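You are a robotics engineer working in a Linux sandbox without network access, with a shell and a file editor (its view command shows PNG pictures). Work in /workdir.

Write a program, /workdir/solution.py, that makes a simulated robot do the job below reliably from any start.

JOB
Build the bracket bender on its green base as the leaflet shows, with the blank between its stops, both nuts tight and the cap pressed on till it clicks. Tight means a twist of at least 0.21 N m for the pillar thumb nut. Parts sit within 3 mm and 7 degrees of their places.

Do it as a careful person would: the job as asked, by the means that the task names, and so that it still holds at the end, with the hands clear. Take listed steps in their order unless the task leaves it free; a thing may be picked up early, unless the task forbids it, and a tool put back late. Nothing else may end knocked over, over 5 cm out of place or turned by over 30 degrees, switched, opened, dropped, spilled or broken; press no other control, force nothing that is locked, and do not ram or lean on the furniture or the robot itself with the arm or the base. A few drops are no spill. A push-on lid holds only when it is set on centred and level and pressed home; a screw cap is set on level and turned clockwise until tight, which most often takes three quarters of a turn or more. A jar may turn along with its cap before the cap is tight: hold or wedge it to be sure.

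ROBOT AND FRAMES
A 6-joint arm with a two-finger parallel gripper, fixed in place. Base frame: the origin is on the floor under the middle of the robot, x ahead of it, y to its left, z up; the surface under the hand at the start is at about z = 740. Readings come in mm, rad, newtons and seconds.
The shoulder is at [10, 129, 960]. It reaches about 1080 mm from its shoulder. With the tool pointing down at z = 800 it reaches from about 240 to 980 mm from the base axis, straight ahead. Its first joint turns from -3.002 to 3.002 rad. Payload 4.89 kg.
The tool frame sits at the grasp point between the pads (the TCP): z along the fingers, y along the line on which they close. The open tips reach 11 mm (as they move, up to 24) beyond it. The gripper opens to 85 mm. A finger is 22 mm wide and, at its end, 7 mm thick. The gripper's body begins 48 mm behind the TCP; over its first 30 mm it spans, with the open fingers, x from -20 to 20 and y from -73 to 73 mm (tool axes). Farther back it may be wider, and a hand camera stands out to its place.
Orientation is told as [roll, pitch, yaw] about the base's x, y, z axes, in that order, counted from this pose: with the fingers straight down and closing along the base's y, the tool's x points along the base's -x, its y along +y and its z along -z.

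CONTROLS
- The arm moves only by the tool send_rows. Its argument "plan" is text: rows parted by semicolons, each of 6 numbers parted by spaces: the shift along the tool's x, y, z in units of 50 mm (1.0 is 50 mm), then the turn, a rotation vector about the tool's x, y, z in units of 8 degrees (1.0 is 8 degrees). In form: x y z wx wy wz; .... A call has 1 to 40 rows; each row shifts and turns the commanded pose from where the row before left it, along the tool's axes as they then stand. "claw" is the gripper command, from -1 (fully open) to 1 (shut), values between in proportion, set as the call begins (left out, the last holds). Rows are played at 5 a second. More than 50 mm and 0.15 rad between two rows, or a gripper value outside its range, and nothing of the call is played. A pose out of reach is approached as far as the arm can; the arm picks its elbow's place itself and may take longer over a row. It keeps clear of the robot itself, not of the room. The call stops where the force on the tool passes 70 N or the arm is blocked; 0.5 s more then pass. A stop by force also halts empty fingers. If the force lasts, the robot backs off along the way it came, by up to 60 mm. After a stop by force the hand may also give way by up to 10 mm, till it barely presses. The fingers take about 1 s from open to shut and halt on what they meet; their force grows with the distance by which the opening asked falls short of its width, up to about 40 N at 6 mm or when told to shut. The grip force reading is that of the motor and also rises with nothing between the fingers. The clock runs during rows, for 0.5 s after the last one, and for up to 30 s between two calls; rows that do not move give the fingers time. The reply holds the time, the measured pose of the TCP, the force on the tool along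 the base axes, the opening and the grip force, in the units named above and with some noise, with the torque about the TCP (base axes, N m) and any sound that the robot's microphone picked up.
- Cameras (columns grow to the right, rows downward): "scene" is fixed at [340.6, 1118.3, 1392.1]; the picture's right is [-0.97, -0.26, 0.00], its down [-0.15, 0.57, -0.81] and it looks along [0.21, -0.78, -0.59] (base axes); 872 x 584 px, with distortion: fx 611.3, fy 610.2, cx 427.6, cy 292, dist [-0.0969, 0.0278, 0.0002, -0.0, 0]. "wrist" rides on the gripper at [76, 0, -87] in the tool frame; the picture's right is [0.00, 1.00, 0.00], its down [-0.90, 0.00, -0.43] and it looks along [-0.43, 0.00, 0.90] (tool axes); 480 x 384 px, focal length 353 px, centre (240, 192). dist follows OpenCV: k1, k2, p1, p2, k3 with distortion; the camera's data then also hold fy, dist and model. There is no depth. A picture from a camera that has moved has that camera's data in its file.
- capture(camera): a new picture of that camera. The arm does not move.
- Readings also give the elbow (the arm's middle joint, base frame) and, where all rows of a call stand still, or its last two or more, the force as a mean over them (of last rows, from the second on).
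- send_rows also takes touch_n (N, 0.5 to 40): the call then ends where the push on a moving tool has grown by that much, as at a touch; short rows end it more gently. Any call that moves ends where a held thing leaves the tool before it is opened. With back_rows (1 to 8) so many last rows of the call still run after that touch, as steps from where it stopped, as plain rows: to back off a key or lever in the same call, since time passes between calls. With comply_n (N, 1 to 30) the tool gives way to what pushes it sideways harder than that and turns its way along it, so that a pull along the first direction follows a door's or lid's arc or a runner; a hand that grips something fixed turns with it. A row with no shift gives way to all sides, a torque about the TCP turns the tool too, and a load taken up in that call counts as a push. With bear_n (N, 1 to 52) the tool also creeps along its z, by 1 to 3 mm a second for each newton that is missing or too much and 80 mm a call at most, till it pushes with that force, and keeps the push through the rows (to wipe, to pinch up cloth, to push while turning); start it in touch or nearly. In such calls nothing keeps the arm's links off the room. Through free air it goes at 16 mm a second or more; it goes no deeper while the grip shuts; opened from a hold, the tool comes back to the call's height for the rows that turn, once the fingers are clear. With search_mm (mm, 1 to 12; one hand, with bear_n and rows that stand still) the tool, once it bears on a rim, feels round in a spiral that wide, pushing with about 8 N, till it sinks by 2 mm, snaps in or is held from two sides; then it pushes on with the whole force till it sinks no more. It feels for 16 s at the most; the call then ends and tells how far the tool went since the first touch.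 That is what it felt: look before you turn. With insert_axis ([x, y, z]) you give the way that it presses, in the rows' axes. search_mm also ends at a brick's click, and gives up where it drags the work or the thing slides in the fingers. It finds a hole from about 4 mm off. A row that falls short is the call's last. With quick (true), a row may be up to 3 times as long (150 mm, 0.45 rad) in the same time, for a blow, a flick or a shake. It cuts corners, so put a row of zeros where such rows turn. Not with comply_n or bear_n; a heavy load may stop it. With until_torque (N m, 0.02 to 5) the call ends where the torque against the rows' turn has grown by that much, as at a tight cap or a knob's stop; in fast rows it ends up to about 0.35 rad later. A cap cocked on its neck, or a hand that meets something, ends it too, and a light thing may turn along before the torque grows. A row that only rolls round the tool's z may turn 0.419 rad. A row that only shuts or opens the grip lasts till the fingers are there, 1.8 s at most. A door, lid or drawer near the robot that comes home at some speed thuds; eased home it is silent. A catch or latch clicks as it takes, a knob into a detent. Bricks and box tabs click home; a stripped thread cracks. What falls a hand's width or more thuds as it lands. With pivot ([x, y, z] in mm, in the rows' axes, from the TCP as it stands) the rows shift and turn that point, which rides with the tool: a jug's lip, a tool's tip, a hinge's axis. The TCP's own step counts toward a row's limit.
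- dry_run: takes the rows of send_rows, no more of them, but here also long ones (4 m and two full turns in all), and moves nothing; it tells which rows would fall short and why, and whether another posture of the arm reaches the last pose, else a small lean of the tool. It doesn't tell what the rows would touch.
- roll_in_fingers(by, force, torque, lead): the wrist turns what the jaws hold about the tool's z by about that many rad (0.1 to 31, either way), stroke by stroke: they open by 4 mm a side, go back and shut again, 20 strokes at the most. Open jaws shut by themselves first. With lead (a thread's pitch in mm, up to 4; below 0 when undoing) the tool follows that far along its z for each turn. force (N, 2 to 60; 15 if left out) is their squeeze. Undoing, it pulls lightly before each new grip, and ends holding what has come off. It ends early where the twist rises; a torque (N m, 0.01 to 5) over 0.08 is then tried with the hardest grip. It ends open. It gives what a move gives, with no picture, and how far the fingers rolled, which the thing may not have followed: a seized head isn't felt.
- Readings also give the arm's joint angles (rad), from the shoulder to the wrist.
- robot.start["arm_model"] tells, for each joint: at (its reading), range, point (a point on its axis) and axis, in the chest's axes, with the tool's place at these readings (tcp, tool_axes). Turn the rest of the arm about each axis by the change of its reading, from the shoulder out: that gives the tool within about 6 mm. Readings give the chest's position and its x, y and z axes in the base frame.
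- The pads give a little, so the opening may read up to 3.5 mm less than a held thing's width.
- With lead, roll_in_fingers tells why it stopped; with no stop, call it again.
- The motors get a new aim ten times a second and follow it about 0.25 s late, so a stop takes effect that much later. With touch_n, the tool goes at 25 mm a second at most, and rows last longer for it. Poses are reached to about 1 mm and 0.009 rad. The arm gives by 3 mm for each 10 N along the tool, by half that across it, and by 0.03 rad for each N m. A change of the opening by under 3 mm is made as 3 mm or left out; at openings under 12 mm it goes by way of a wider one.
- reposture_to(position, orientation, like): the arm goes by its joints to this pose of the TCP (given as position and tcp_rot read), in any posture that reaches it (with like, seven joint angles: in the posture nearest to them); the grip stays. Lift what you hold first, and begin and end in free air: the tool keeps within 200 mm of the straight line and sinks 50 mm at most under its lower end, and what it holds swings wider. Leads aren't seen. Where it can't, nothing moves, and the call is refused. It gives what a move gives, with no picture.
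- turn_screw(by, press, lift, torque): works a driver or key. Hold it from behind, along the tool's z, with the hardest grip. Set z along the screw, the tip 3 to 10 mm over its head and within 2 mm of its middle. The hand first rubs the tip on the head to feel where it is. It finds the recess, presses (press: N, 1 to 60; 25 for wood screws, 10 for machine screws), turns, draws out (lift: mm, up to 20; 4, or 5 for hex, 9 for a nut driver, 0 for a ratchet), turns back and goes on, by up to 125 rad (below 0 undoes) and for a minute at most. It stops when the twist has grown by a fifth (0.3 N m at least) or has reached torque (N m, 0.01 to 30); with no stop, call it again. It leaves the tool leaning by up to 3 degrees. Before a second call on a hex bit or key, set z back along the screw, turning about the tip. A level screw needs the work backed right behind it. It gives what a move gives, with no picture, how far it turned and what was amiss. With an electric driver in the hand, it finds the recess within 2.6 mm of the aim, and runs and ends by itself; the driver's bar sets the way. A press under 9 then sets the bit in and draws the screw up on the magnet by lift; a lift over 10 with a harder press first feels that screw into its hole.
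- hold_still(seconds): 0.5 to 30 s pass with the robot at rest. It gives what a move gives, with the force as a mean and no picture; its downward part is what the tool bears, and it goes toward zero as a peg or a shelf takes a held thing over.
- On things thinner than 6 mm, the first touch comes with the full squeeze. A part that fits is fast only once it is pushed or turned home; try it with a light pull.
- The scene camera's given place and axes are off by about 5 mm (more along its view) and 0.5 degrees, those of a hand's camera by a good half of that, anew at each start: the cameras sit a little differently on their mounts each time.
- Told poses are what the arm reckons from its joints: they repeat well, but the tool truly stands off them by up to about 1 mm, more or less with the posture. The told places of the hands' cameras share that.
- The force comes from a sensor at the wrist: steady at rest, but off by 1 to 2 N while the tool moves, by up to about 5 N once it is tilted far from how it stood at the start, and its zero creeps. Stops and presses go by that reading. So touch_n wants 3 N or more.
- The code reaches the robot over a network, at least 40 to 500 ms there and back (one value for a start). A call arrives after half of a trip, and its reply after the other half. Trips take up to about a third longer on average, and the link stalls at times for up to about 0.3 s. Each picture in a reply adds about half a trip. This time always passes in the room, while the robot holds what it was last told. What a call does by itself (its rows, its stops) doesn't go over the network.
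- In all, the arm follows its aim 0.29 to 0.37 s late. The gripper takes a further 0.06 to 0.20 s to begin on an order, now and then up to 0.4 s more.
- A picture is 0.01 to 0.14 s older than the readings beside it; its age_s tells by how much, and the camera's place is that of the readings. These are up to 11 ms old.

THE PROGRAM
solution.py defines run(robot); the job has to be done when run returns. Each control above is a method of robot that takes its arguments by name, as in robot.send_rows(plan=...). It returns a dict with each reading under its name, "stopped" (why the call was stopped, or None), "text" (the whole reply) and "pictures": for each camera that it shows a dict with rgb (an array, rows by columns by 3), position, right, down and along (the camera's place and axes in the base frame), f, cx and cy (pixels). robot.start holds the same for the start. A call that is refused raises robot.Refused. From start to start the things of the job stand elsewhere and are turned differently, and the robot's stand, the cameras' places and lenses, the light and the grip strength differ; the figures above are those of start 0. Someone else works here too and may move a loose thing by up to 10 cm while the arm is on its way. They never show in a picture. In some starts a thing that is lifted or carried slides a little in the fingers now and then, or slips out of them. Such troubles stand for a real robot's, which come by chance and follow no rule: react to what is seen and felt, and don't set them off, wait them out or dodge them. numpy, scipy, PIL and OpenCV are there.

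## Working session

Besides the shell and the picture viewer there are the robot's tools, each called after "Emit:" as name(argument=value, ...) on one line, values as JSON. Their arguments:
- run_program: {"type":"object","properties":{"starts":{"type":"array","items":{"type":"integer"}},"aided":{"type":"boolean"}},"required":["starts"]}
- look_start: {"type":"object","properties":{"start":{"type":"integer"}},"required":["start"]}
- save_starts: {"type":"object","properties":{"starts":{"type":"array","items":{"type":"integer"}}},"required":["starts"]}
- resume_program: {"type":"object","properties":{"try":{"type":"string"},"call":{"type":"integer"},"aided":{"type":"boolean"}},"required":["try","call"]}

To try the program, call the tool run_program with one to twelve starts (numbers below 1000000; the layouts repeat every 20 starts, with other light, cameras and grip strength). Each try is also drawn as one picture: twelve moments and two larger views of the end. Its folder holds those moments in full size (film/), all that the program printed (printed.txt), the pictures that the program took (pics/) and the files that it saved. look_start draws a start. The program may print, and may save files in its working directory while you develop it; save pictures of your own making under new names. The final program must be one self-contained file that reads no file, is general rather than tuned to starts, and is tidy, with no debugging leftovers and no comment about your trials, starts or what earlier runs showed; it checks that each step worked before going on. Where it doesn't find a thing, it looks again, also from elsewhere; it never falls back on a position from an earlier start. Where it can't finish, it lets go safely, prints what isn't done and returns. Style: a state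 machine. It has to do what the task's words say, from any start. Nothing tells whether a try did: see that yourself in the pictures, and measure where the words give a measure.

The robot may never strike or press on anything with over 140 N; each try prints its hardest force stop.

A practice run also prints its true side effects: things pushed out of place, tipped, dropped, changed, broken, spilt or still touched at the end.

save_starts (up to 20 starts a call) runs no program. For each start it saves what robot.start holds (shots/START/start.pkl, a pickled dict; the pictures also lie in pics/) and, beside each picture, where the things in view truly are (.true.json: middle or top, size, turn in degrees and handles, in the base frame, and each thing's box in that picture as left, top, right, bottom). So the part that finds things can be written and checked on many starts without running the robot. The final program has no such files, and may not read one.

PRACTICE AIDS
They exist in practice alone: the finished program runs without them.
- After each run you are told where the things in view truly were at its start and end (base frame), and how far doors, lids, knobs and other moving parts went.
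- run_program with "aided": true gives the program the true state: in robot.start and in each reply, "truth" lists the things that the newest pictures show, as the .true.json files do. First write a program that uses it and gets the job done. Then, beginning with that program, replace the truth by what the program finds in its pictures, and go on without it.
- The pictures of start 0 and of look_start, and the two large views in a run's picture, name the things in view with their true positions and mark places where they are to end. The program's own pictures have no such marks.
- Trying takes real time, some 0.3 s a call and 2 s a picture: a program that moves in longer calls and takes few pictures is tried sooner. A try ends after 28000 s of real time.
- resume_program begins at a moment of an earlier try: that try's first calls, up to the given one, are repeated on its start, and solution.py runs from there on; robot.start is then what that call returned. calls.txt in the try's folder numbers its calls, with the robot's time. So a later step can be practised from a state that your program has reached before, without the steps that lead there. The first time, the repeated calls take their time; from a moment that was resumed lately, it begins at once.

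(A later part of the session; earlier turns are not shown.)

```bash
cd /workdir; cat src/00_head.py src/10_shapes.py src/20_kit.py
```

```text
"""Builds the bracket bender as its leaflet shows.

Units are mm, rad and N. A pose is a 4 x 4 matrix in the robot's base frame.
Things are found by laying the edges of their drawings over the pictures.
"""
import functools
import itertools

import cv2
import numpy as np
from scipy.optimize import least_squares
from scipy.spatial.transform import Rotation

cv2.setNumThreads(1)

# ---------------------------------------------------------------- geometry

UP = np.array([0.0, 0.0, 1.0])
DOWN = np.diag([-1.0, 1.0, -1.0, 1.0])


def shift(x=0.0, y=0.0, z=0.0):
    pose = np.eye(4)
    pose[:3, 3] = x, y, z
    return pose


def turn(x=0.0, y=0.0, z=0.0):
    """The pose of a turn by this rotation vector."""
    pose = np.eye(4)
    pose[:3, :3] = cv2.Rodrigues(np.array([x, y, z], float))[0]
    return pose


def inverse(pose):
    back = np.eye(4)
    back[:3, :3] = pose[:3, :3].T
    back[:3, 3] = -pose[:3, :3].T @ pose[:3, 3]
    return back


def carry(pose, points):
    return np.asarray(points) @ pose[:3, :3].T + pose[:3, 3]


def rotvec(pose):
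    return Rotation.from_matrix(pose[:3, :3]).as_rotvec()


def unit(v):
    return v / (np.linalg.norm(v, axis=-1, keepdims=True) + 1e-12)


def wrap(angle, period=2 * np.pi):
    return (angle + period / 2) % period - period / 2


def heading(pose, axis=0):
    return np.arctan2(pose[1, axis], pose[0, axis])


def lean(pose):
    """The angle between a pose's z axis and the vertical."""
    return np.arccos(np.clip(pose[2, 2], -1, 1))


def apart(a, b):
    """The level distance between two poses."""
    return np.linalg.norm(a[:2, 3] - b[:2, 3])


def nudged(pose, step, about):
    """The pose after a shift and a turn about a point, both along the base axes."""
    return shift(*(about + step[:3])) @ turn(*step[3:]) @ shift(*-about) @ pose


def hand_down(x, y, z, yaw=0.0):
    return shift(x, y, z) @ turn(z=yaw) @ DOWN


# ---------------------------------------------------------------- shapes

class Round:
    """An upright cylinder or cone frustum."""

    def __init__(self, radius, z0, z1, top=None, x=0.0, y=0.0):
        self.r0, self.r1 = radius, radius if top is None else top
        self.z0, self.z1, self.x, self.y = z0, z1, x, y

    def distance(self, p):
        z = p[..., 2]
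        radius = self.r0
        if self.r1 != self.r0:
            radius = np.interp(z, (self.z0, self.z1), (self.r0, self.r1))
        side = np.hypot(p[..., 0] - self.x, p[..., 1] - self.y) - radius
        return np.maximum(side, np.maximum(self.z0 - z, z - self.z1))

    def rim(self, radius, z, count):
        a = np.arange(count) * 2 * np.pi / count
        return (np.c_[self.x + radius * np.cos(a), self.y + radius * np.sin(a), np.full(count, z)],
                np.c_[-np.sin(a), np.cos(a), np.zeros(count)] * np.pi * radius / count)

    def edges(self):
        return [self.rim(r, z, int(14 + 2 * r)) for r, z in ((self.r0, self.z0), (self.r1, self.z1))]

    def outline(self, eye):
        """Points on the two lines along which the wall turns away from the eye."""
        dx, dy = eye[0] - self.x, eye[1] - self.y
        far = np.hypot(dx, dy)
        if self.r0 != self.r1 or far < 1.05 * self.r0 or self.z1 - self.z0 < 3:
            return np.zeros((0, 3))
        z = spread(self.z0, self.z1, 2.0)
        a = np.repeat(np.arctan2(dy, dx) + np.arccos(self.r0 / far) * np.array([-1, 1]), len(z))
        return np.c_[self.x + self.r0 * np.cos(a), self.y + self.r0 * np.sin(a), np.tile(z, 2)]

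    def skin(self):
        count = int(8 + self.r0)
        rings = [(np.interp(z, (self.z0, self.z1), (self.r0, self.r1)), z) for z in spread(self.z0, self.z1, 5.0)]
        for radius, z in ((self.r0, self.z0), (self.r1, self.z1)):
            rings += [(r, z) for r in spread(0, radius, 2.5)]
        return np.vstack([self.rim(r, z, count)[0] for r, z in rings])


class Prism:
    """An upright prism over a convex outline, given anticlockwise."""

    def __init__(self, corners, z0, z1):
        self.corners, self.z0, self.z1 = np.array(corners, float), z0, z1
        along = unit(np.roll(self.corners, -1, 0) - self.corners)
        self.normals = np.c_[along[:, 1], -along[:, 0]]
        self.offsets = (self.normals * self.corners).sum(1)

    def distance(self, p):
        far = np.maximum(self.z0 - p[..., 2], p[..., 2] - self.z1)
        for (nx, ny), offset in zip(self.normals, self.offsets):
            far = np.maximum(far, p[..., 0] * nx + p[..., 1] * ny - offset)
        return far

    def edges(self):
        lines = []
        for a, b in zip(self.corners, np.roll(self.corners, -1, 0)):
            lines += [([*a, self.z0], [*b, self.z0]), ([*a, self.z1], [*b, self.z1]), ([*a, self.z0], [*a, self.z1])]
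        found = []
        for a, b in np.array(lines):
            length = np.linalg.norm(b - a)
            if length > 3:
                s = spread(0, length, 2.0 + length / 50)
                found.append((a + np.outer(s, unit(b - a)), np.tile(s[0] * unit(b - a), (len(s), 1))))
        return found

    def outline(self, eye):
        return np.zeros((0, 3))

    def skin(self):
        low, high = self.corners.min(0), self.corners.max(0)
        gap = 3.0 + (high - low).max() / 20
        grid = list(itertools.product(spread(low[0], high[0], gap), spread(low[1], high[1], gap)))
        points = [[*q, z] for q in grid for z in (self.z0, self.z1)]
        for a, b in zip(self.corners, np.roll(self.corners, -1, 0)):
            points += [[*(a + s * unit(b - a)), z] for s in spread(0, np.linalg.norm(b - a), gap)
                       for z in spread(self.z0, self.z1, gap)]
        return np.array(points)


def spread(low, high, gap):
    """The middles of about gap-long pieces of a range."""
    count = max(1, int(round((high - low) / gap)))
    return low + (np.arange(count) + 0.5) * (high - low) / count


def block(x0, x1, y0, y1, z0, z1):
    return Prism([(x0, y0), (x1, y0), (x1, y1), (x0, y1)], z0, z1)


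def slab(length, width, z0, z1):
    return block(-length / 2, length / 2, -width / 2, width / 2, z0, z1)


def turned(profile, x=0.0, y=0.0):
    """The frusta of a lathe part whose (radius, height) corners are listed from the foot up."""
    return [Round(r0, z0, z1, r1, x, y) for (r0, z0), (r1, z1) in zip(profile, profile[1:]) if z1 > z0]


class Shape:
    """Solids less cuts, with sample points on its creases and on its skin."""

    def __init__(self, solids, cuts=()):
        self.solids, self.cuts = list(solids), list(cuts)
        pieces = self.solids + self.cuts
        points, tangents = map(np.vstack, zip(*(edge for piece in pieces for edge in piece.edges())))
        first = np.unique(np.round(points, 2) + 0.0, axis=0, return_index=True)[1]
        points, tangents = points[first], tangents[first]
        u = unit(np.cross(tangents, [0.31, 0.52, 0.8]))
        v = np.cross(unit(tangents), u)
        a = np.linspace(0, 2 * np.pi, 48, endpoint=False)[:, None, None]
        filled = (self.distance(points + 0.15 * (u * np.cos(a) + v * np.sin(a))) < 0).mean(0)
        crease = (filled > 0.1) & (filled < 0.9) & (abs(filled - 0.5) > 0.07)
        self.points, self.tangents = points[crease], tangents[crease]
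        skin = np.vstack([piece.skin() for piece in self.solids])
        around = self.distance(skin + 0.2 * np.vstack([np.eye(3), -np.eye(3)])[:, None])
        self.skin = skin[(around.max(0) > 0) & (around.min(0) < 0)]
        self.hull = np.vstack([self.points, self.skin])
        self.low, self.high = self.hull.min(0), self.hull.max(0)
        self.middle = (self.low + self.high) / 2
        self.size = np.linalg.norm(self.hull - self.middle, axis=1).max()

    def distance(self, p):
        """About how far the points lie outside the shape; below zero inside."""
        far = self.solids[0].distance(p)
        for solid in self.solids[1:]:
            far = np.minimum(far, solid.distance(p))
        for cut in self.cuts:
            far = np.maximum(far, -cut.distance(p))
        return far

    def hides(self, points, eye):
        """Which of the points this shape hides from the eye (all in the shape's own frame)."""
        rays = unit(eye - points)
        with np.errstate(divide="ignore", invalid="ignore"):
            a, b = (self.low - points) / rays, (self.high - points) / rays
        enter = np.maximum(np.nanmax(np.minimum(a, b), 1), 0.5)
        leave = np.minimum(np.nanmin(np.maximum(a, b), 1), np.linalg.norm(eye - points, axis=1))
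        hidden = np.zeros(len(points), bool)
        crossing = leave > enter
        if crossing.any():
            share = np.linspace(0.01, 1, 20)[:, None] ** 1.6
            depth = enter[crossing] + share * (leave - enter)[crossing]
            hidden[crossing] = (self.distance(points[crossing] + depth[..., None] * rays[crossing]) < -0.04).any(0)
        return hidden

    def edges(self, eye):
        """The creases and outlines that face the eye, as the middles and the halves of short strokes."""
        outline = np.vstack([solid.outline(eye) for solid in self.solids])
        outline = outline[self.distance(outline) > -0.05]
        points = np.vstack([self.points, outline])
        tangents = np.vstack([self.tangents, np.tile(UP, (len(outline), 1))])
        seen = ~self.hides(points, eye)
        return points[seen], tangents[seen]



class Thing:
    """A shape at a pose."""

    def __init__(self, shape, pose, kind=None):
        self.shape, self.pose, self.kind = shape, pose, kind

    def at(self, pose):
        return Thing(self.shape, pose, self.kind)

    @property
    def middle(self):
        return carry(self.pose, self.shape.middle)

    @property
    def hull(self):
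        return carry(self.pose, self.shape.hull)

    def distance(self, points):
        return self.shape.distance(carry(inverse(self.pose), points))

    def near(self, point, radius):
        local = carry(inverse(self.pose), point)
        return np.linalg.norm(local - np.clip(local, self.shape.low, self.shape.high)) < radius

    def sunk_in(self, others):
        """The share of this thing's skin that lies inside other things."""
        points, inside = self.hull, False
        for other in others:
            if other.near(self.middle, self.shape.size):
                inside = inside | (other.distance(points) < -1.2)
        return np.mean(inside)

# ---------------------------------------------------------------- drawings

TABLE_Z = 740.0
BOARD_TOP = 8.8
PILLAR_X, DOWEL_X, STOP_X = 90.0, 40.0, 61.4
SHOULDER, PILLAR_TOP = 70.0, 90.0
BOTH = (-1, 1)


class Kind:
    """A kind of thing: its drawing, its colour, and how it rests and is held.

    band: the heights between which the pads hold it; widths: its width along its y and x;
    period: the turn after which it looks the same; rests: the leans at which it can lie.
    """

    def __init__(self, name, colour, shape, band=None, widths=(), period=0.0, rests=(0,)):
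        self.name, self.colour, self.shape = name, colour, shape
        self.band, self.widths, self.period, self.rests = band, widths, period, np.radians(rests)
        self.height = shape.high[2]

    def at(self, pose):
        return Thing(self.shape, pose, self)


def ring(outer, bore, height):
    return Shape([Round(outer, 0, height)], [Round(bore, 0, height)])


def pillar(x):
    return turned([(6.9, 0), (6.9, SHOULDER - 1.6), (5.8, SHOULDER), (4, SHOULDER),
                   (4, PILLAR_TOP - 1.2), (3, PILLAR_TOP)], x)


def board(*fixtures):
    return [slab(250, 230, 0, BOARD_TOP), block(-125, 125, 107, 115, BOARD_TOP, 24), *fixtures]


def peg(x, y, radius, height):
    return Round(radius, BOARD_TOP, BOARD_TOP + height, x=x, y=y)


BASE = Kind("base", "green",
            Shape([slab(229.6, 91.8, -18, 0), *pillar(-PILLAR_X), *pillar(PILLAR_X)],
                  [Round(4.1, -15, 0, x=s * DOWEL_X) for s in BOTH]), period=np.pi)
DIE_BOARD = Kind("die board", "wood", Shape(
    board(block(-2, 54, -88, -66, BOARD_TOP, 23), block(66, 116, -88, -66, BOARD_TOP, 23),
          block(14, 22, -22, 18, BOARD_TOP, 20.8), block(74, 82, -22, 18, BOARD_TOP, 20.8),
          peg(-98, -62.5, 10.5, 8), peg(-46, -62.5, 10.5, 8), peg(-85, 7, 5.5, 11), peg(-85, 65, 5.5, 11)),
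    [Round(r, BOARD_TOP + 1, 23, x=x, y=-77) for r, x in ((4.4, 9), (4.4, 43), (3.5, 76), (3.5, 106))]),
    period=2 * np.pi)
PUNCH_BOARD = Kind("punch board", "wood", Shape(
    board(block(-60, -51, 41, 102, BOARD_TOP, 16.8), block(51, 60, 41, 102, BOARD_TOP, 16.8),
          peg(-14, -75, 6, 11), peg(-14, -3, 6, 11), peg(42, -75, 9, 8), peg(42, -3, 9, 8))), period=2 * np.pi)
LEAFLET = Kind("leaflet", "steel", Shape([slab(297, 418, 0, 2)]), period=np.pi, rests=[-62])

DOWEL = Kind("dowel", "steel", Shape(turned([(2.9, 0), (4, 1.4), (4, 28.6), (2.9, 30)])),
             (17, 30), [8], rests=[0, 90])
DIE = Kind("die", "steel",
           Shape([block(16.4, 68, -28, 28, 0, 24), block(-68, -16.4, -28, 28, 0, 24), slab(40, 56, 0, 8.8)],
                 [Round(4.2, 0, 24, x=s * DOWEL_X) for s in BOTH] + [Round(3.1, 11, 24, x=s * STOP_X) for s in BOTH]),
           (1.5, 8.8), [56], np.pi)
STOP = Kind("stop", "brass", Shape(turned([(1.8, 0), (3, 1.5), (3, 12), (3.9, 12), (3.9, 25.2), (2.8, 27)])),
            (15, 27), [7.8], rests=[0, 90, 180])
BLANK = Kind("blank", "steel",
             Shape([Prism([(57, -23.6), (57, 23.6), (16, 27), (-16, 27),
                           (-57, 23.6), (-57, -23.6), (-16, -27), (16, -27)], 0, 1.5)]),
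             (-5, 1.5), [54], np.pi)
SEAT = Kind("spring seat", "dark", ring(15.9, 7.6, 4.8), (-1.5, 4.8), [32])
SPRING = Kind("spring", "red",
              Shape(turned([(13.3, 0), (14.4, 1.2), (14.4, 43.4), (13.3, 44.6)]), [Round(7.4, 0, 44.6)]),
              (28, 44.6), [28.8], rests=[0, 90])
PLATE = Kind("plate", "brass",
             Shape([slab(219.8, 54, 0, 11.8)], [slab(29.4, 32.2, 0, 11.8)]
                   + [Round(11.3, 0, 11.8, x=s * PILLAR_X) for s in BOTH]),
             (-1, 11.8), [54], np.pi)
BUSH = Kind("bush", "brass",
            Shape(turned([(9.3, 0), (10.8, 2.2), (10.8, 12), (15, 12), (15, 19.5)]), [Round(7.2, 0, 19.5)]),
            (13, 19.5), [30], rests=[0, 66, 180])
PUNCH = Kind("punch", "dark",
             Shape([slab(28.8, 31.6, 0, 33), slab(43.8, 35.6, 33, 42.2),
                    *turned([(6.8, 42.2), (6.8, 52.6), (5.6, 54)])]),
             (34.2, 42.2), [35.6, 43.8], np.pi, rests=[0, 82])
WASHER = Kind("washer", "steel", ring(13.9, 4.3, 3.6), (0, 3.6), [28])
NUT = Kind("nut", "dark", Shape([Round(10.5, 0, 4.5), Round(13.8, 4.5, 17.5)], [Round(4.1, 0, 17.5)]),
           (6, 17.5), [28], rests=[0, 90, 180])
CAP = Kind("cap", "dark", Shape(turned([(14.8, 0), (14.8, 17), (9, 20.5)]), [Round(7, 0, 12)]),
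           (4, 17), [29.6], rests=[0, 90, 180])

# Where each board offers its parts: the foot's place in the board's frame.
HOMES = {
    DIE_BOARD: [(DIE, 48, 66, BOARD_TOP), (BLANK, 48, -2, 20.8), (SEAT, -98, -62.5, 16.8), (SEAT, -46, -62.5, 16.8),
                (SPRING, -85, 7, BOARD_TOP), (SPRING, -85, 65, BOARD_TOP), (STOP, 76, -77, 11), (STOP, 106, -77, 11),
                (DOWEL, 9, -77, BOARD_TOP + 1), (DOWEL, 43, -77, BOARD_TOP + 1)],
    PUNCH_BOARD: [(PLATE, 0, 71.5, 16.8), (WASHER, 42, -75, 16.8), (WASHER, 42, -3, 16.8),
                  (PUNCH, -85, -3, BOARD_TOP), (BUSH, -14, -75, BOARD_TOP), (BUSH, -14, -3, BOARD_TOP),
                  (NUT, 98, -75, BOARD_TOP), (NUT, 98, -3, BOARD_TOP), (CAP, -85, -75, BOARD_TOP)],
}

# The hand, in the tool frame; a finger's frame is at its tip, on the pad's face.
FINGER = Shape([block(-11, 11, 0, 7, -37, 0), block(-8, 8, 7, 13.5, -37, -7),
                block(-14, 14, 0, 16, -60, -35), block(-14, 14, 16, 40, -75, -41)])
PALM = Shape([slab(40, 128, -100, -48), Round(39, -200, -92), block(-55, -30, -22, 22, -127, -86),
              block(35, 100, -14, 14, -135, -86)])
EYE, GAZE = np.array([76, 0, -87]), np.array([-0.36, 0, 0.933])


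def tip_reach(width):
    """How far the finger tips stand beyond the TCP at this opening."""
    return np.interp(width, [0, 9, 17, 30, 42.5, 64, 85.3], [24.4, 24.7, 24.7, 23.9, 22.9, 18.4, 11.1])


def finger_poses(width):
    return [turn(z=side) @ shift(0, width / 2, tip_reach(width)) for side in (0, np.pi)]
```

```bash
cd /workdir; cat src/30_view.py src/40_find.py
```

```text
# ---------------------------------------------------------------- pictures

def camera_pose(picture):
    pose = shift(*picture["position"])
    u, _, vt = np.linalg.svd(np.array([picture["right"], picture["down"], picture["along"]], float).T)
    pose[:3, :3] = u @ vt
    return pose


class View:
    """A picture, with the pose of its camera and the fingers that stand in its way."""

    def __init__(self, picture, tool, width, correction=np.eye(4)):
        self.lens = np.array([[picture["f"], 0, picture["cx"] - 0.5],
                              [0, picture.get("fy", picture["f"]), picture["cy"] - 0.5], [0, 0, 1]])
        self.rgb = np.ascontiguousarray(picture["rgb"])
        if picture.get("dist") is not None:
            self.rgb = cv2.undistort(self.rgb, self.lens, np.array(picture["dist"]))
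        self.told = camera_pose(picture)
        self.pose, self.tool = self.told @ correction, tool
        self.screens = [Thing(FINGER, self.tool @ pose) for pose in finger_poses(width)]
        self.size, self.mask = self.rgb.shape[1::-1], None

    @property
    def eye(self):
        return self.pose[:3, 3]

    def project(self, points):
        local = (points - self.eye) @ self.pose[:3, :3] @ self.lens.T
        return local[..., :2] / np.maximum(local[..., 2:], 1.0)

    def covers(self, point, radius):
        """Whether some of the ground within this radius of a point may be in the picture."""
        margin = radius * self.lens[0, 0] / np.linalg.norm(point - self.eye)
        return (abs(self.project(point) - self.lens[:2, 2]) < self.lens[:2, 2] + 0.5 * margin).all()

    def shows(self, points, others=()):
        """Which of the points lie in the picture with nothing in front of them."""
        pixels = self.project(points)
        seen = ((pixels >= 2) & (pixels <= np.array(self.size) - 3)).all(-1)
        if not seen.any():
            return seen
        middle = points[seen].mean(0)
        size = np.linalg.norm(points[seen] - middle, axis=1).max()
        ray = self.eye - middle
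        for other in itertools.chain(self.screens, others):
            offset = other.middle - middle
            off_ray = np.linalg.norm(offset - ray * np.clip(offset @ ray / (ray @ ray), 0, 1))
            if off_ray < size + other.shape.size and seen.any():
                back = inverse(other.pose)
                seen[seen] = ~other.shape.hides(carry(back, points[seen]), carry(back, self.eye))
        return seen

    def sample(self, image, pixels):
        pixels = np.float32(pixels).reshape(len(pixels), -1, 2)
        return cv2.remap(image, pixels, None, cv2.INTER_LINEAR, borderMode=cv2.BORDER_REPLICATE)

    def laid_flat(self, image, corner, step, count, z, border=cv2.BORDER_CONSTANT):
        """An image of this view, laid on a square of the level plane at height z."""
        plane = self.lens @ self.pose[:3, :3].T @ np.c_[np.eye(3)[:, :2] * step, [*corner, z] - self.eye]
        return cv2.warpPerspective(image, plane, (count, count), flags=cv2.INTER_LINEAR | cv2.WARP_INVERSE_MAP,
                                   borderMode=border)

    def edges_of(self, thing, others=()):
        """The middles of the visible edge strokes of a thing, and their halves in the picture."""
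        points, halves = thing.shape.edges(carry(inverse(thing.pose), self.eye))
        points, halves = carry(thing.pose, points), halves @ thing.pose[:3, :3].T
        seen = self.shows(points, others)
        return points[seen], self.project((points + halves)[seen]) - self.project(points[seen])

    def slopes(self, points, normals, reach):
        """Offsets along each point's normal (px, in halves), and how steeply the colour changes there."""
        offsets = np.arange(-np.ceil(reach) - 1.25, np.ceil(reach) + 1.3, 0.5)
        pixels = self.project(points)[:, None] + offsets[:, None] * normals[:, None]
        along = 0.7 * across(normals)[:, None]
        colour = sum(self.sample(self.rgb, pixels + k * along).astype(np.float32) for k in (-1, 0, 1))
        colour = np.log(colour / 3 + 30)
        return offsets[:-3] + 0.75, np.linalg.norm(colour[:, 3:] - colour[:, :-3], axis=2)

    def find_edges(self, points, normals, reach):
        """How far along each normal the picture's edge lies (px), and how strong it is."""
        offsets, slope = self.slopes(points, normals, reach)
        before, here, after = slope[:, :-2], slope[:, 1:-1], slope[:, 2:]
        peak = (here > before) & (here >= after)
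        where = offsets[1:-1] + 0.25 * (before - after) / np.minimum(before - 2 * here + after, -1e-6) * peak
        merit = peak * here / (here + 0.15) * np.exp(-(where / reach) ** 2) * (abs(where) <= reach)
        rows, best = np.arange(len(points)), merit.argmax(1)
        return where[rows, best], here[rows, best] * (merit[rows, best] > 0)

    def levers(self, points, normals, about):
        """How each edge point moves along its normal (px) per shift and per turn about a point."""
        here = self.project(points)
        pull = np.stack([((self.project(points + 0.05 * e) - here) * normals).sum(1) for e in np.eye(3)], 1) / 0.05
        return np.hstack([pull, np.cross(points - about, pull)])

    def explain(self, known):
        """Masks the pixels that the fingers, the large things and the edges of known things account for."""
        self.mask = np.full(self.size[::-1], 255, np.uint8)
        for thing in known:
            points, halves = self.edges_of(thing, [other for other in known if other is not thing])
            strokes = self.project(points)[:, None] + halves[:, None] * [[-1], [1]]
            cv2.polylines(self.mask, list(np.int32(strokes * 16)), False, 0, 3, shift=4)
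        for thing in self.screens + [thing for thing in known if thing.kind in (LEAFLET, DIE, BLANK, PLATE)]:
            for solid in thing.shape.solids:
                corners = carry(thing.pose, [[*q, z] for q in solid.corners for z in (solid.z0, solid.z1)])
                outline = cv2.convexHull(np.int32(self.project(corners).clip(-9e3, 9e3)))
                cv2.fillConvexPoly(self.mask, outline, 0)
                cv2.polylines(self.mask, [outline], True, 0, 9 if thing.kind in (None, LEAFLET) else 1)


def across(vectors):
    return unit(vectors[:, ::-1] * [1, -1])


# ---------------------------------------------------------------- finding things

RESTING = (20, 20, 0.7, 0.004, 0.004, 0.5)
LEANING = (20, 20, 4, 0.1, 0.1, 0.5)


def slide(thing, views, spans, others=(), axes=np.eye(3)):
    """The thing at the best of a grid of shifts along and turns about the axes, each within its span."""
    frame = np.kron(np.eye(2), axes)
    steps = np.array(list(itertools.product(*(np.linspace(-s, s, 17 if s else 1) for s in spans)))) @ frame.T
    total = np.zeros(len(steps))
    for view in views:
        points, halves = view.edges_of(thing, others)
        points, normals = points[::1 + len(points) // 200], across(halves)[::1 + len(points) // 200]
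        if len(points) > 3:
            moves = np.float32(view.levers(points, normals, thing.middle) @ steps.T)
            reach = min(abs(moves).max(), 60) + 1
            offsets, slope = view.slopes(points, normals, reach)
            merit = cv2.dilate(slope / (slope + 0.15), np.ones((1, 1 + 2 * int(reach / 8))))
            merit -= merit.mean(1, keepdims=True)
            columns = np.clip(np.rint((moves - offsets[0]) * 2).astype(int), 0, len(offsets) - 1)
            total += np.take_along_axis(merit, columns, 1).sum(0)
    return thing.at(nudged(thing.pose, steps[total.argmax()], thing.middle)) if total.any() else thing


def fit(thing, views, others=(), slack=RESTING, reaches=(4, 2.5, 1.5, 1.2), axes=np.eye(3)):
    """The thing, shifted and turned till its edges lie on those in the pictures.

    slack: how freely it may shift along and turn about the axes.
    """
    frame = np.kron(np.eye(2), axes)
    stiffness, moved = frame @ np.diag(np.array(slack) ** -2.0) @ frame.T, np.zeros(6)
    for reach in reaches:
        normal, pull = stiffness.copy(), -stiffness @ moved
        for view in views:
            points, halves = view.edges_of(thing, others)
            if len(points) > 3:
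                miss, strength = view.find_edges(points, across(halves), reach)
                weight = strength ** 2 / (strength ** 2 + 0.08 ** 2) / (1 + (miss / (0.25 + reach / 4)) ** 2)
                levers = view.levers(points, across(halves), thing.middle)
                normal += levers.T @ (levers * weight[:, None])
                pull += levers.T @ (miss * weight)
        step = np.linalg.solve(normal, pull)
        thing, moved = thing.at(nudged(thing.pose, step, thing.middle)), moved + step
    return thing


def support(thing, views, others=(), fresh=False):
    """The share of a thing's visible edges that the pictures confirm; if fresh, with edges of nothing else."""
    hits, count = 0.0, 0.0
    for view in views:
        points, halves = view.edges_of(thing, others)
        if len(points):
            miss, strength = view.find_edges(points, across(halves), 1.6)
            counts = view.sample(view.mask, view.project(points))[:, 0] / 255 if fresh else np.ones(len(points))
            hits += counts @ (strength ** 2 / (strength ** 2 + 0.06 ** 2) * np.exp(-(miss / 1.1) ** 2))
            count += 0.75 * counts.sum() + 0.25 * len(points)
    return hits / max(count, 0.6 * len(thing.shape.points))


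def has_colour(thing, views, others=()):
    """Whether the pictures show the thing's own colour where it is thought to be."""
    skin = carry(thing.pose, thing.shape.skin[::1 + len(thing.shape.skin) // 100])
    samples = []
    for view in views:
        points = skin[view.shows(skin, [thing, *others])]
        if len(points):
            samples.append(np.log(view.sample(view.rgb, view.project(points))[:, 0] + 8.0))
    if not samples:
        return False
    samples = np.vstack(samples)
    red, _, blue = np.median(samples - samples[:, 1:2], 0)
    if red > 0.45 or -blue - 1.5 * red > 0.16 and red > 0:
        return thing.kind.colour == ("red" if red > 0.45 else "brass")
    return red > -0.2 and red - blue < {"steel": 0.6, "dark": 0.3}.get(thing.kind.colour, -9)


def verdict(part, views, others, fresh=False):
    """How well the pictures bear a part out, from 0 to 1."""
    return support(part, views, others, fresh) if has_colour(part, views, others) else 0.0


def settle(part, views, others, fresh=False):
    """A part fitted to the pictures, level or else leaning on something, and the verdict on it."""
    views = [view for view in views if view.covers(part.middle, part.shape.size)]
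    part = fit(part, views, others, reaches=(3, 2, 1.5, 1.2))
    score = verdict(part, views, others, fresh)
    for slack in (RESTING, LEANING)[:len(views)]:
        if 0.2 < score < 0.62:
            span = min(7, 0.25 * part.shape.size)
            other = part if slack is LEANING else slide(part, views, (span, span, 0, 0, 0, 0.15), others)
            other = fit(other, views, others, slack, (4, 3, 2, 1.5, 1.2))
            if verdict(other, views, others, fresh) > score + 0.04:
                part, score = other, verdict(other, views, others, fresh)
    return part, score


class Relief:
    """The unexplained edges of some pictures, laid on level planes round a place."""

    def __init__(self, views, centre, radius, step):
        self.views, self.step = views, step
        self.corner, self.count = np.array(centre[:2]) - radius, int(2 * radius / step)
        self.layers = {}

    def layer(self, level):
        """The mean edge direction at a level, as the cosine and the sine of twice its angle."""
        if level not in self.layers:
            total, weight = np.zeros((2, self.count, self.count), np.float32), 0.4
            for view in self.views:
                square = self.corner, self.step, self.count, level * 3 * self.step
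                fresh = view.laid_flat(view.mask, *square) / np.float32(255)
                if fresh.any():
                    flat = cv2.log(np.float32(view.laid_flat(view.rgb, *square, cv2.BORDER_REPLICATE)) + 30)
                    dx, dy = cv2.Sobel(flat, -1, 1, 0, scale=0.25), cv2.Sobel(flat, -1, 0, 1, scale=0.25)
                    cos, sin = (cv2.transform(v, np.ones((1, 3))) for v in (dy * dy - dx * dx, -2 * dx * dy))
                    total += np.array([cos, sin]) * (fresh / (cv2.magnitude(cos, sin) + 0.1 ** 2))
                    weight = weight + fresh
            self.layers[level] = [cv2.GaussianBlur(part / weight, (0, 0), 0.7) for part in total]
        return self.layers[level]

    def scores(self, thing):
        """How well the thing, which stands at the origin, would match at each place."""
        points, halves = thing.shape.edges(carry(inverse(thing.pose), [0.0, 0.0, 1e5]))
        points, halves = carry(thing.pose, points), halves @ thing.pose[:3, :3].T
        length = np.cumsum(np.linalg.norm(halves[:, :2], axis=1))
        level = np.searchsorted(length, spread(0, length[-1], max(length[-1] / 70, self.step)))
        total = np.zeros((self.count, self.count), np.float32)
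        for (x, y, z), (tx, ty, _) in zip(points[level] / self.step, halves[level]):
            x, y, angle = round(x), round(y), 2 * np.arctan2(ty, tx)
            source = np.s_[max(y, 0):self.count + min(y, 0), max(x, 0):self.count + min(x, 0)]
            target = total[max(-y, 0):self.count + min(-y, 0), max(-x, 0):self.count + min(-x, 0)]
            for part, share in zip(self.layer(round(z / 3)), (np.cos(angle), np.sin(angle))):
                cv2.scaleAdd(part[source], share / len(level), target, target)
        return total

    def peaks(self, things):
        """The places that suit one of these things, which stand at the origin; the best first."""
        best, which = np.zeros((self.count, self.count), np.float32), np.zeros((self.count, self.count), int)
        for number, thing in enumerate(things):
            scores = self.scores(thing)
            which[scores > best] = number
            best = np.maximum(best, scores)
        rows, columns = np.nonzero((best > 0.1) & (best == cv2.dilate(best, np.ones((7, 7)))))
        for index in np.argsort(-best[rows, columns])[:25]:
            thing = things[which[rows[index], columns[index]]]
            yield thing.at(shift(*self.corner + self.step * np.array([columns[index], rows[index]])) @ thing.pose)


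def resting(kind, slant, floor, step, rolls=2):
    """The thing at the origin in each way that it can rest at this lean on this floor."""
    flat = abs(np.sin(slant)) < 0.1
    span = kind.period if flat else 2 * np.pi
    spins = np.arange(rolls) * np.pi / rolls if len(kind.widths) > 1 and not flat else [0.0]
    things = []
    for spin, yaw in itertools.product(spins, spread(0, span, min(0.27, 3.2 * step / kind.shape.size))):
        thing = kind.at(turn(z=yaw) @ turn(y=slant) @ turn(z=spin))
        x, y, _ = thing.middle
        things.append(thing.at(shift(-x, -y, floor - thing.hull[:, 2].min()) @ thing.pose))
    return things



def patches(kind, views, centre, radius, count):
    """The places where a patch of the base's green or of a board's wood colour has that thing's outline."""
    step, z = 5.0, TABLE_Z - kind.shape.low[2]
    corner, size = np.array(centre[:2]) - radius, int(2 * radius / step)
    coloured = np.zeros((size, size), np.float32)
    for view in views:
        logs = np.log(np.float32(view.rgb) + 8)
        logs -= logs[..., 1:2]
        red, _, blue = cv2.split(logs - np.median(logs[::4, ::4], (0, 1)))
        tone = np.minimum(-red / 0.1, -blue / 0.04) if kind is BASE else np.minimum((red - blue) / 0.15, 20 * red + 2)
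        coloured = np.maximum(coloured, view.laid_flat(np.clip(tone - 1, 0, 1), corner, step, size, z))
    coloured = cv2.morphologyEx(coloured, cv2.MORPH_CLOSE, cv2.getStructuringElement(cv2.MORPH_ELLIPSE, (15, 15)))
    x, y = np.meshgrid(*[step * np.arange(-40, 41)] * 2)
    yaws, scores = spread(0, np.pi, 0.06), []
    for yaw in yaws:
        far = kind.shape.solids[0].distance(carry(turn(z=-yaw), np.stack([x, y, 0 * x], -1)))
        inside, rim = far <= 0, (far > 0) & (far < 25)
        scores.append(cv2.filter2D(coloured, -1, np.float32(inside / inside.sum() - rim / rim.sum()),
                                   borderType=cv2.BORDER_CONSTANT))
    best, found = np.max(scores, 0), []
    while len(found) < count and best.max() > 0.3:
        row, column = np.unravel_index(best.argmax(), best.shape)
        yaw = yaws[np.argmax([score[row, column] for score in scores])]
        found.append(kind.at(shift(*(corner + step * np.array([column, row])), z) @ turn(z=yaw)))
        found[-1].peak = best.max()
        cv2.circle(best, (int(column), int(row)), int(230 / step), 0, -1)
    return found


def calibrate(views, base):
    """The error in the camera's told pose and the base's true pose, from views of the base; or None."""
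    seen = []
    for view in views:
        guess = fit(slide(base, [view], (10, 10, 0, 0, 0, 0.03)), [view], slack=(20, 20, 20, 0.05, 0.05, 0.1))
        if support(guess, [view]) > 0.45:
            points = view.edges_of(guess)[0][::3]
            seen.append((view, carry(inverse(guess.pose), points), view.project(points)))
    if len(seen) < len(views) - 2:
        return None

    def unpack(x):
        return shift(*x[:3]) @ turn(*x[3:6]), nudged(base.pose, x[6:], base.pose[:3, 3])

    def misses(x):
        correction, pose = unpack(x)
        found = [x / [3, 3, 3, 0.008, 0.008, 0.008, 20, 20, 3, 0.002, 0.002, 0.1]]
        for view, points, pixels in seen:
            view.pose = view.told @ correction
            found.append(0.3 * (view.project(carry(pose, points)) - pixels).ravel())
        return np.concatenate(found)

    result = least_squares(misses, np.zeros(12), loss="soft_l1", x_scale="jac")
    print("cal rms", np.sqrt(np.mean(result.fun[12:] ** 2)) / 0.3, result.x[:3], np.degrees(result.x[3:6]), len(seen))
    correction, pose = unpack(result.x)
    return correction, base.at(pose)


def best_board(seed, view, kinds):
    """The board that a patch of wood most likely is, judged by its own edges and by those of its largest part."""
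    tried = []
    for kind, quarter in itertools.product(kinds, range(4)):
        guess = kind.at(seed.pose @ turn(z=quarter * np.pi / 2))
        guess = fit(slide(guess, [view], (20, 20, 0, 0, 0, 0.08)), [view], reaches=(3, 2, 1.5))
        part = HOMES[kind][0][0].at(guess.pose @ shift(*HOMES[kind][0][1:]))
        tried.append((support(guess, [view], [part]) + 0.7 * support(part, [view], [guess]), guess))
    return max(tried, key=lambda pair: pair[0])
```

```bash
cd /workdir; cat src/50_arm.py src/60_bench.py; cat build.sh; sed -n '/^def run/,$p' solution.py; cat tmp/dl.py; cat tmp/t10.py
```

```text
# ---------------------------------------------------------------- the arm

class Trouble(Exception):
    """A step that did not work."""


class Arm:
    """Moves the tool from pose to pose, and knows which poses it can take."""

    def __init__(self, robot):
        self.robot, self.reply = robot, robot.start
        self.shoulder = np.add(robot.start["chest position"], robot.start["arm_model"]["point"][0])

    @property
    def pose(self):
        pose = shift(*self.reply["position"])
        pose[:3, :3] = Rotation.from_euler("xyz", self.reply["tcp_rot"]).as_matrix()
        return pose @ DOWN

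    @property
    def width(self):
        return self.reply["width"]

    def posture(self, pose):
        """For a pose of the tool: the arm's bearing, its stretch, the wrist's roll and the wrist's corners."""
        wrist = carry(pose, [0, 0, -242])
        x, y, _ = wrist - self.shoulder
        bearing = np.arctan2(y, x) - np.arcsin(min(1, 134 / np.hypot(x, y)))
        side = np.array([-np.sin(bearing), np.cos(bearing), 0])
        forward = unit(np.cross(pose[:3, 2], side))
        corners = np.array([wrist, wrist - 100 * forward, wrist - 100 * forward - 134 * side])
        roll = np.arctan2(forward @ pose[:3, 1], -forward @ pose[:3, 0])
        return bearing, np.linalg.norm(corners[2] - self.shoulder), roll, corners

    def reaches(self, pose):
        _, stretch, roll, corners = self.posture(pose)
        return 260 < stretch < 808 and abs(roll) < 2.85 and np.hypot(*(corners[0] - self.shoulder)[:2]) > 270

    def between(self, start, goal):
        """The poses on the way to a goal; the hand rolls the way that the wrist's range allows."""
        ends = []
        for pose in (start, goal):
            swing = unit(np.cross(pose[:3, 2], UP)) * lean(pose @ DOWN)
            yaw, bearing = heading(turn(*-swing) @ pose @ DOWN), self.posture(pose)[0]
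            ends.append(np.r_[pose[:3, 3], swing, bearing + wrap(yaw - bearing)])
        change = ends[1] - ends[0]
        angle = np.linalg.norm(change[3:6]) + abs(change[6])
        count = int(max(np.linalg.norm(change[:3]) / 40, angle / 0.14)) + 1
        return [shift(*q[:3]) @ turn(*q[3:6]) @ turn(z=q[6]) @ DOWN for q in np.linspace(*ends, count + 1)[1:]]

    def play(self, poses, **options):
        """Sends the rows that lead through these poses; tells why the arm stopped early, or None."""
        steps = [inverse(a) @ b for a, b in zip([self.pose, *poses], poses)]
        rows = [" ".join(f"{v:.5f}" for v in [*step[:3, 3] / 50, *rotvec(step) / np.radians(8)]) for step in steps]
        for first in range(0, len(rows), 40):
            self.reply = self.robot.send_rows(plan=";".join(rows[first:first + 40]), **options)
            if self.reply["stopped"]:
                break
        return self.reply["stopped"]

    def route(self, goals):
        """Poses through the goals. The last step is long enough for the motors to take up its aim exactly."""
        poses = [self.pose]
        for goal in goals:
            poses += self.between(poses[-1], goal)
        return poses[1:] + [shift(z=3) @ poses[-1] @ turn(z=0.03)] + poses[-1:] * 4

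    def go(self, *goals, width=None):
        """Moves through free air."""
        stopped = self.play(self.route(goals), **({} if width is None else claw(width)))
        miss = inverse(self.pose) @ goals[-1]
        if stopped or np.linalg.norm(miss[:3, 3]) > 4 or np.linalg.norm(rotvec(miss)) > 0.04:
            raise Trouble(f"the arm did not arrive ({stopped or 'out of reach'})")

    def rise(self, height, step=30, **options):
        """Moves straight up, or down if the height is below zero."""
        count = int(abs(height) / step) + 1
        return self.play([shift(z=height * (k + 1) / count) @ self.pose for k in range(count)], **options)

    def set_width(self, width):
        self.play([self.pose], **claw(width))


def claw(width):
    return {"claw": float(np.clip(1 - width / 42.5, -1, 1))}


# ---------------------------------------------------------------- the bench

@functools.cache
def hand_points(width):
    """Points on the hand in the tool frame, and the room that each of them is to be given."""
    points = np.vstack([carry(pose, FINGER.hull) for pose in finger_poses(width)] + [PALM.hull])
    back = tip_reach(width) - points[:, 2]
    cell = np.select([back < 25, back < 70], [2.5, 6.0], 11.0)[:, None]
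    kept = np.unique(np.c_[np.round(points / cell), cell], axis=0, return_index=True)[1]
    return points[kept], np.clip(0.06 * (back[kept] - 15), 0, 8)


class Bench:
    """What stands on the table, as far as the cameras have shown it."""

    def __init__(self, arm):
        self.arm, self.correction = arm, np.eye(4)
        self.base, self.leaflet, self.boards, self.loose, self.built = None, None, [], [], []
        self.table = TABLE_Z

    def things(self, *without):
        every = [self.base, self.leaflet, *self.boards, *self.loose, *self.built]
        return [thing for thing in every if thing is not None and thing not in without]

    def picture(self, camera="wrist"):
        picture = self.arm.robot.capture(camera=camera)["pictures"][camera]
        return View(picture, self.arm.pose, self.arm.width, self.correction if camera == "wrist" else np.eye(4))

    def allows(self, tool):
        """Whether the arm reaches this pose with its wrist clear of the things and of the room round them."""
        if not self.arm.reaches(tool):
            return False
        corners = self.arm.posture(tool)[3]
        spanned = np.vstack([self.arm.shoulder, *(thing.hull[::7] for thing in self.things())])
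        outline = cv2.convexHull(np.float32(spanned[:, :2]))
        return (corners[:, 2].min() > self.table + 180
                and all(cv2.pointPolygonTest(outline, (x, y), True) > -150 for x, y, _ in corners)
                and (self.leaflet is None or self.leaflet.distance(corners).min() > 80))

    def room(self, tool, width, *without):
        """The least gap between the hand and the things, counted up to 10 mm."""
        points, wanted = hand_points(round(width))
        points = carry(tool, points)
        gap = min(10.0, (points[:, 2] - self.table - wanted).min())
        for thing in self.things(*without):
            if gap > -1 and thing.near(tool[:3, 3], 230):
                local = carry(inverse(thing.pose), points)
                close = ((local > thing.shape.low - 25) & (local < thing.shape.high + 25)).all(1)
                if close.any():
                    gap = min(gap, (thing.shape.distance(local[close]) - wanted[close]).min()
                              - (6 if thing.kind is LEAFLET else 0))
        return gap

    def travel(self, goal, width=None, hanging=30):
        """Takes the tool to a pose, over the top of everything but the leaflet; a load may hang so far below it."""
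        start = self.arm.pose
        least = self.table + 18 + PILLAR_TOP + 20 + hanging
        for height in np.arange(least, least + 260, 40):
            stations = [shift(z=max(0, height - pose[2, 3])) @ pose for pose in (start, goal)]
            way = self.arm.between(*stations)
            if all(self.room(pose, max(self.arm.width, width or 0)) > 4 for pose in way):
                break
        self.arm.go(*stations, goal, width=width)

    def look(self, point, distance, yaw=None, swing=(0, 0)):
        """A picture of a point from about this far; the hand leans or turns more where it has to."""
        outward = unit(np.append((point - self.arm.shoulder)[:2], 0))
        radial = np.arctan2(outward[1], outward[0])
        for further, extra, heading_ in itertools.product((0, 60, 140), (0, 0.25, 0.5), (yaw, radial)):
            if heading_ is not None:
                tool = turn(*np.cross(outward, UP) * extra) @ turn(*swing) @ turn(z=heading_) @ DOWN
                tool = shift(*point - carry(tool, EYE + (distance + further) * GAZE)) @ tool
                if self.allows(tool) and self.room(tool, 85) > 9:
                    self.travel(tool, width=85)
                    return self.picture()
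        raise Trouble("no place to look from")

    def may_rest(self, part):
        """Whether a part could be there: on something, and not in anything."""
        lowered = part.at(shift(z=-5) @ part.pose)
        return part.sunk_in(self.things()) < 0.12 and (lowered.hull[:, 2].min() < self.table
                                                        or lowered.sunk_in(self.things()) > 0)

    def explain(self, views):
        for view in views:
            view.explain(self.things())

    def search(self, missing, views, centre, radius, floors=(0, BOARD_TOP)):
        """Looks for parts of the missing kinds in these pictures; moves those found to the loose parts."""
        views = [view for view in views if view.covers(centre, radius)]
        self.explain(views)
        for least, rolls in ((0.52, 2), (0.4, 8)):
            relief, guesses = Relief(views, centre, radius, 1.0), []
            for kind, floor in itertools.product(dict.fromkeys(missing), floors):
                for slant in kind.rests:
                    peaks = relief.peaks(resting(kind, slant, self.table + floor, 1.0, rolls))
                    likely = (part for part in peaks if self.may_rest(part) and has_colour(part, views))
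                    guesses += [settle(part, views, self.things(), True) for part in itertools.islice(likely, 3)]
            for part, score in sorted(guesses, key=lambda guess: -guess[1]):
                if (score > least and part.kind in missing and self.may_rest(part)
                        and verdict(part, views, self.things(), True) > least):
                    part.score = score
                    self.loose.append(part)
                    missing.remove(part.kind)
                    self.explain(views)
            self.rejected = sorted(guesses, key=lambda pair: -pair[1])

#!/bin/bash
cd /workdir; cat src/[0-9]*.py > tmp/bb.py
def run(robot):
    import pickle,time
    arm=Arm(robot); b=Bench(arm); out={}
    vs=[View(p,arm.pose,arm.width) for p in robot.start['pictures'].values()]; out['start']=vs
    b.base=patches(BASE,vs,(500,150),750,1)[0]; b.boards=patches(DIE_BOARD,vs,b.base.middle,520,2)
    v=b.look(b.base.pose[:3,3],440); out['base']=[v]
    g=patches(BASE,[v],b.base.middle,250,1)[0]
    b.base=fit(slide(g,[v],(16,16,0,0,0,.08)),[v],slack=(20,20,5,.02,.02,.5))
    c=b.base.pose[:3,3]; rad=np.arctan2(c[1],c[0]-60); o=np.array([np.cos(rad),np.sin(rad)]); s=np.array([-o[1],o[0]])
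    out['boards']=[b.look(t.pose[:3,3],440) for t in b.boards]
    b.boards=[patches(DIE_BOARD,[v],t.middle,260,1)[0] for t,v in zip(b.boards,out['boards'])]
    d=b.boards[0].middle-b.boards[1].middle; a=np.arctan2(d[1],d[0])+np.pi/2; a=rad+wrap(a-rad,np.pi)
    b.leaflet=LEAFLET.at(shift(*c+[np.cos(a)*215,np.sin(a)*215,115])@turn(z=a)@turn(y=-np.pi/3))
    out['leaflet']=[b.look(b.leaflet.middle,480,a,0.25*np.array([np.sin(a),-np.cos(a)]))]
    vs=[b.look(c,240,a+dy,sw) for dy,sw in ((0,(0,0)),(1.4,(0,0)),(-1.4,(0,0)),(0,.4*o),(0,-.4*o),(0,.35*s))]
    vs.append(b.look(c,340,a)); out['cal']=vs
    b.correction,b.base=calibrate(vs,b.base)
    for k,t in enumerate(b.boards):
        y=a+wrap(heading(t.pose)-a,np.pi/2); P=shift(*t.pose[:2,3],750)@turn(z=y)
        out['parts%d'%k]=[b.look(carry(P,[u,w,0]),290,y) for u,w in ((-55,-85),(55,-85),(55,85),(-55,85))]
    pickle.dump(dict(views={k:[dict(rgb=v.rgb,lens=v.lens,told=v.told,tool=v.tool) for v in vs] for k,vs in out.items()},correction=b.correction,base=b.base.pose,boards=[t.pose for t in b.boards]),open('survey.pkl','wb'))
    print(time.process_time())
import sys,pickle,glob,time; sys.path.insert(0,'/workdir/tmp')
from bb import *
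from mont import mont
np.set_printoptions(precision=2,suppress=True,linewidth=170)
def load(f,cal=np.eye(4)):
    d=pickle.load(open(f,'rb')); v=View(d,rpose(d['reading']),d['reading']['width'],cal); v.d=d; v.w=d['reading']['width']; v.name=f; return v
def draw(v,things,scale=2,crop=False,size=None,others=None):
    im=cv2.resize(v.rgb[:,:,::-1],None,fx=scale,fy=scale,interpolation=cv2.INTER_CUBIC); allp=[np.zeros((0,2))]
    for t in things:
        pts=v.project(v.edges_of(t,[o for o in (things if others is None else others) if o is not t])[0]); allp.append(pts)
        for q in (pts+.5)*scale-.5: cv2.circle(im,(int(round(q[0])),int(round(q[1]))),1 if scale>1.5 else 0,(255,0,255),-1)
    pts=np.vstack(allp)
    if crop and len(pts):
        lo=np.maximum(((pts.min(0)-crop)*scale).astype(int),0); hi=((pts.max(0)+crop)*scale).astype(int); im=im[lo[1]:hi[1],lo[0]:hi[0]]
    if size:
        k=size/max(im.shape[:2]); im=cv2.resize(im,None,fx=k,fy=k,interpolation=cv2.INTER_AREA)
    return im
def ps(t):
    p=t.pose; return '%s (%.1f %.1f %.1f) lean %.1f yaw %.1f'%(t.kind.name if t.kind else '',*t.middle,np.degrees(lean(p)),np.degrees(heading(p,0 if abs(p[2,2])>.9 else 2)))

def rpose(r):
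    p=shift(*r['position']); p[:3,:3]=Rotation.from_euler('xyz',r['tcp_rot']).as_matrix(); return p@DOWN
STS=(40,41,44,46,51,54,56,59)
def sv(st,run='009'):
    d=pickle.load(open(f'/workdir/runs/{run}_start{st}/survey.pkl','rb')); V={}
    for k,vs in d['views'].items():
        V[k]=[]
        for x in vs:
            L=x['lens']; T=x['told']
            p=dict(rgb=x['rgb'],f=L[0,0],fy=L[1,1],cx=L[0,2]+.5,cy=L[1,2]+.5,position=T[:3,3],right=T[:3,0],down=T[:3,1],along=T[:3,2])
            V[k].append(View(p,x['tool'],85,d['correction'] if x['rgb'].shape[1]==480 else np.eye(4)))
    return V,BASE.at(d['base']),d
KN={k.name:k for k in (BASE,DIE_BOARD,PUNCH_BOARD,LEAFLET,DOWEL,DIE,STOP,BLANK,SEAT,SPRING,PLATE,BUSH,PUNCH,WASHER,NUT,CAP)}
from dl import *
big=pickle.load(open('tmp/big.pkl','rb')); out={}
for st in map(int,sys.argv[1:]):
    V,base,d=sv(st); b=Bench(None); b.base=base; b.table=base.pose[2,3]-18; *b.boards,b.leaflet=[KN[n].at(p) for n,p in big[st]]
    allv=V['parts0']+V['parts1']+V['cal'][:3]; t0=time.time(); homes=[]; miss=[]
    for B in b.boards:
        m=[]
        for kind,*h in HOMES[B.kind]:
            g,s=settle(kind.at(B.pose@shift(*h)),allv,b.things())
            if s>.42: b.loose.append(g); homes.append(s)
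            else: m.append(kind); homes.append(s)
        miss.append(m)
    n=len(b.loose); print(st,end=' ')
    for B,m in zip(b.boards,miss):
        b.search(m,allv,B.middle,240)
        if m: print('  MISSING',[k.name for k in m],[('%.2f'%s,ps(g)) for g,s in b.rejected[:4]])
    print('; '.join('%.2f '%g.score+ps(g).replace('lean ','').replace('yaw ','') for g in b.loose[n:]))
    print('  %.1fs'%(time.time()-t0)); out[st]=[(t.kind.name,t.pose) for t in b.loose]
pickle.dump(out,open('tmp/loose.pkl','wb'))
```

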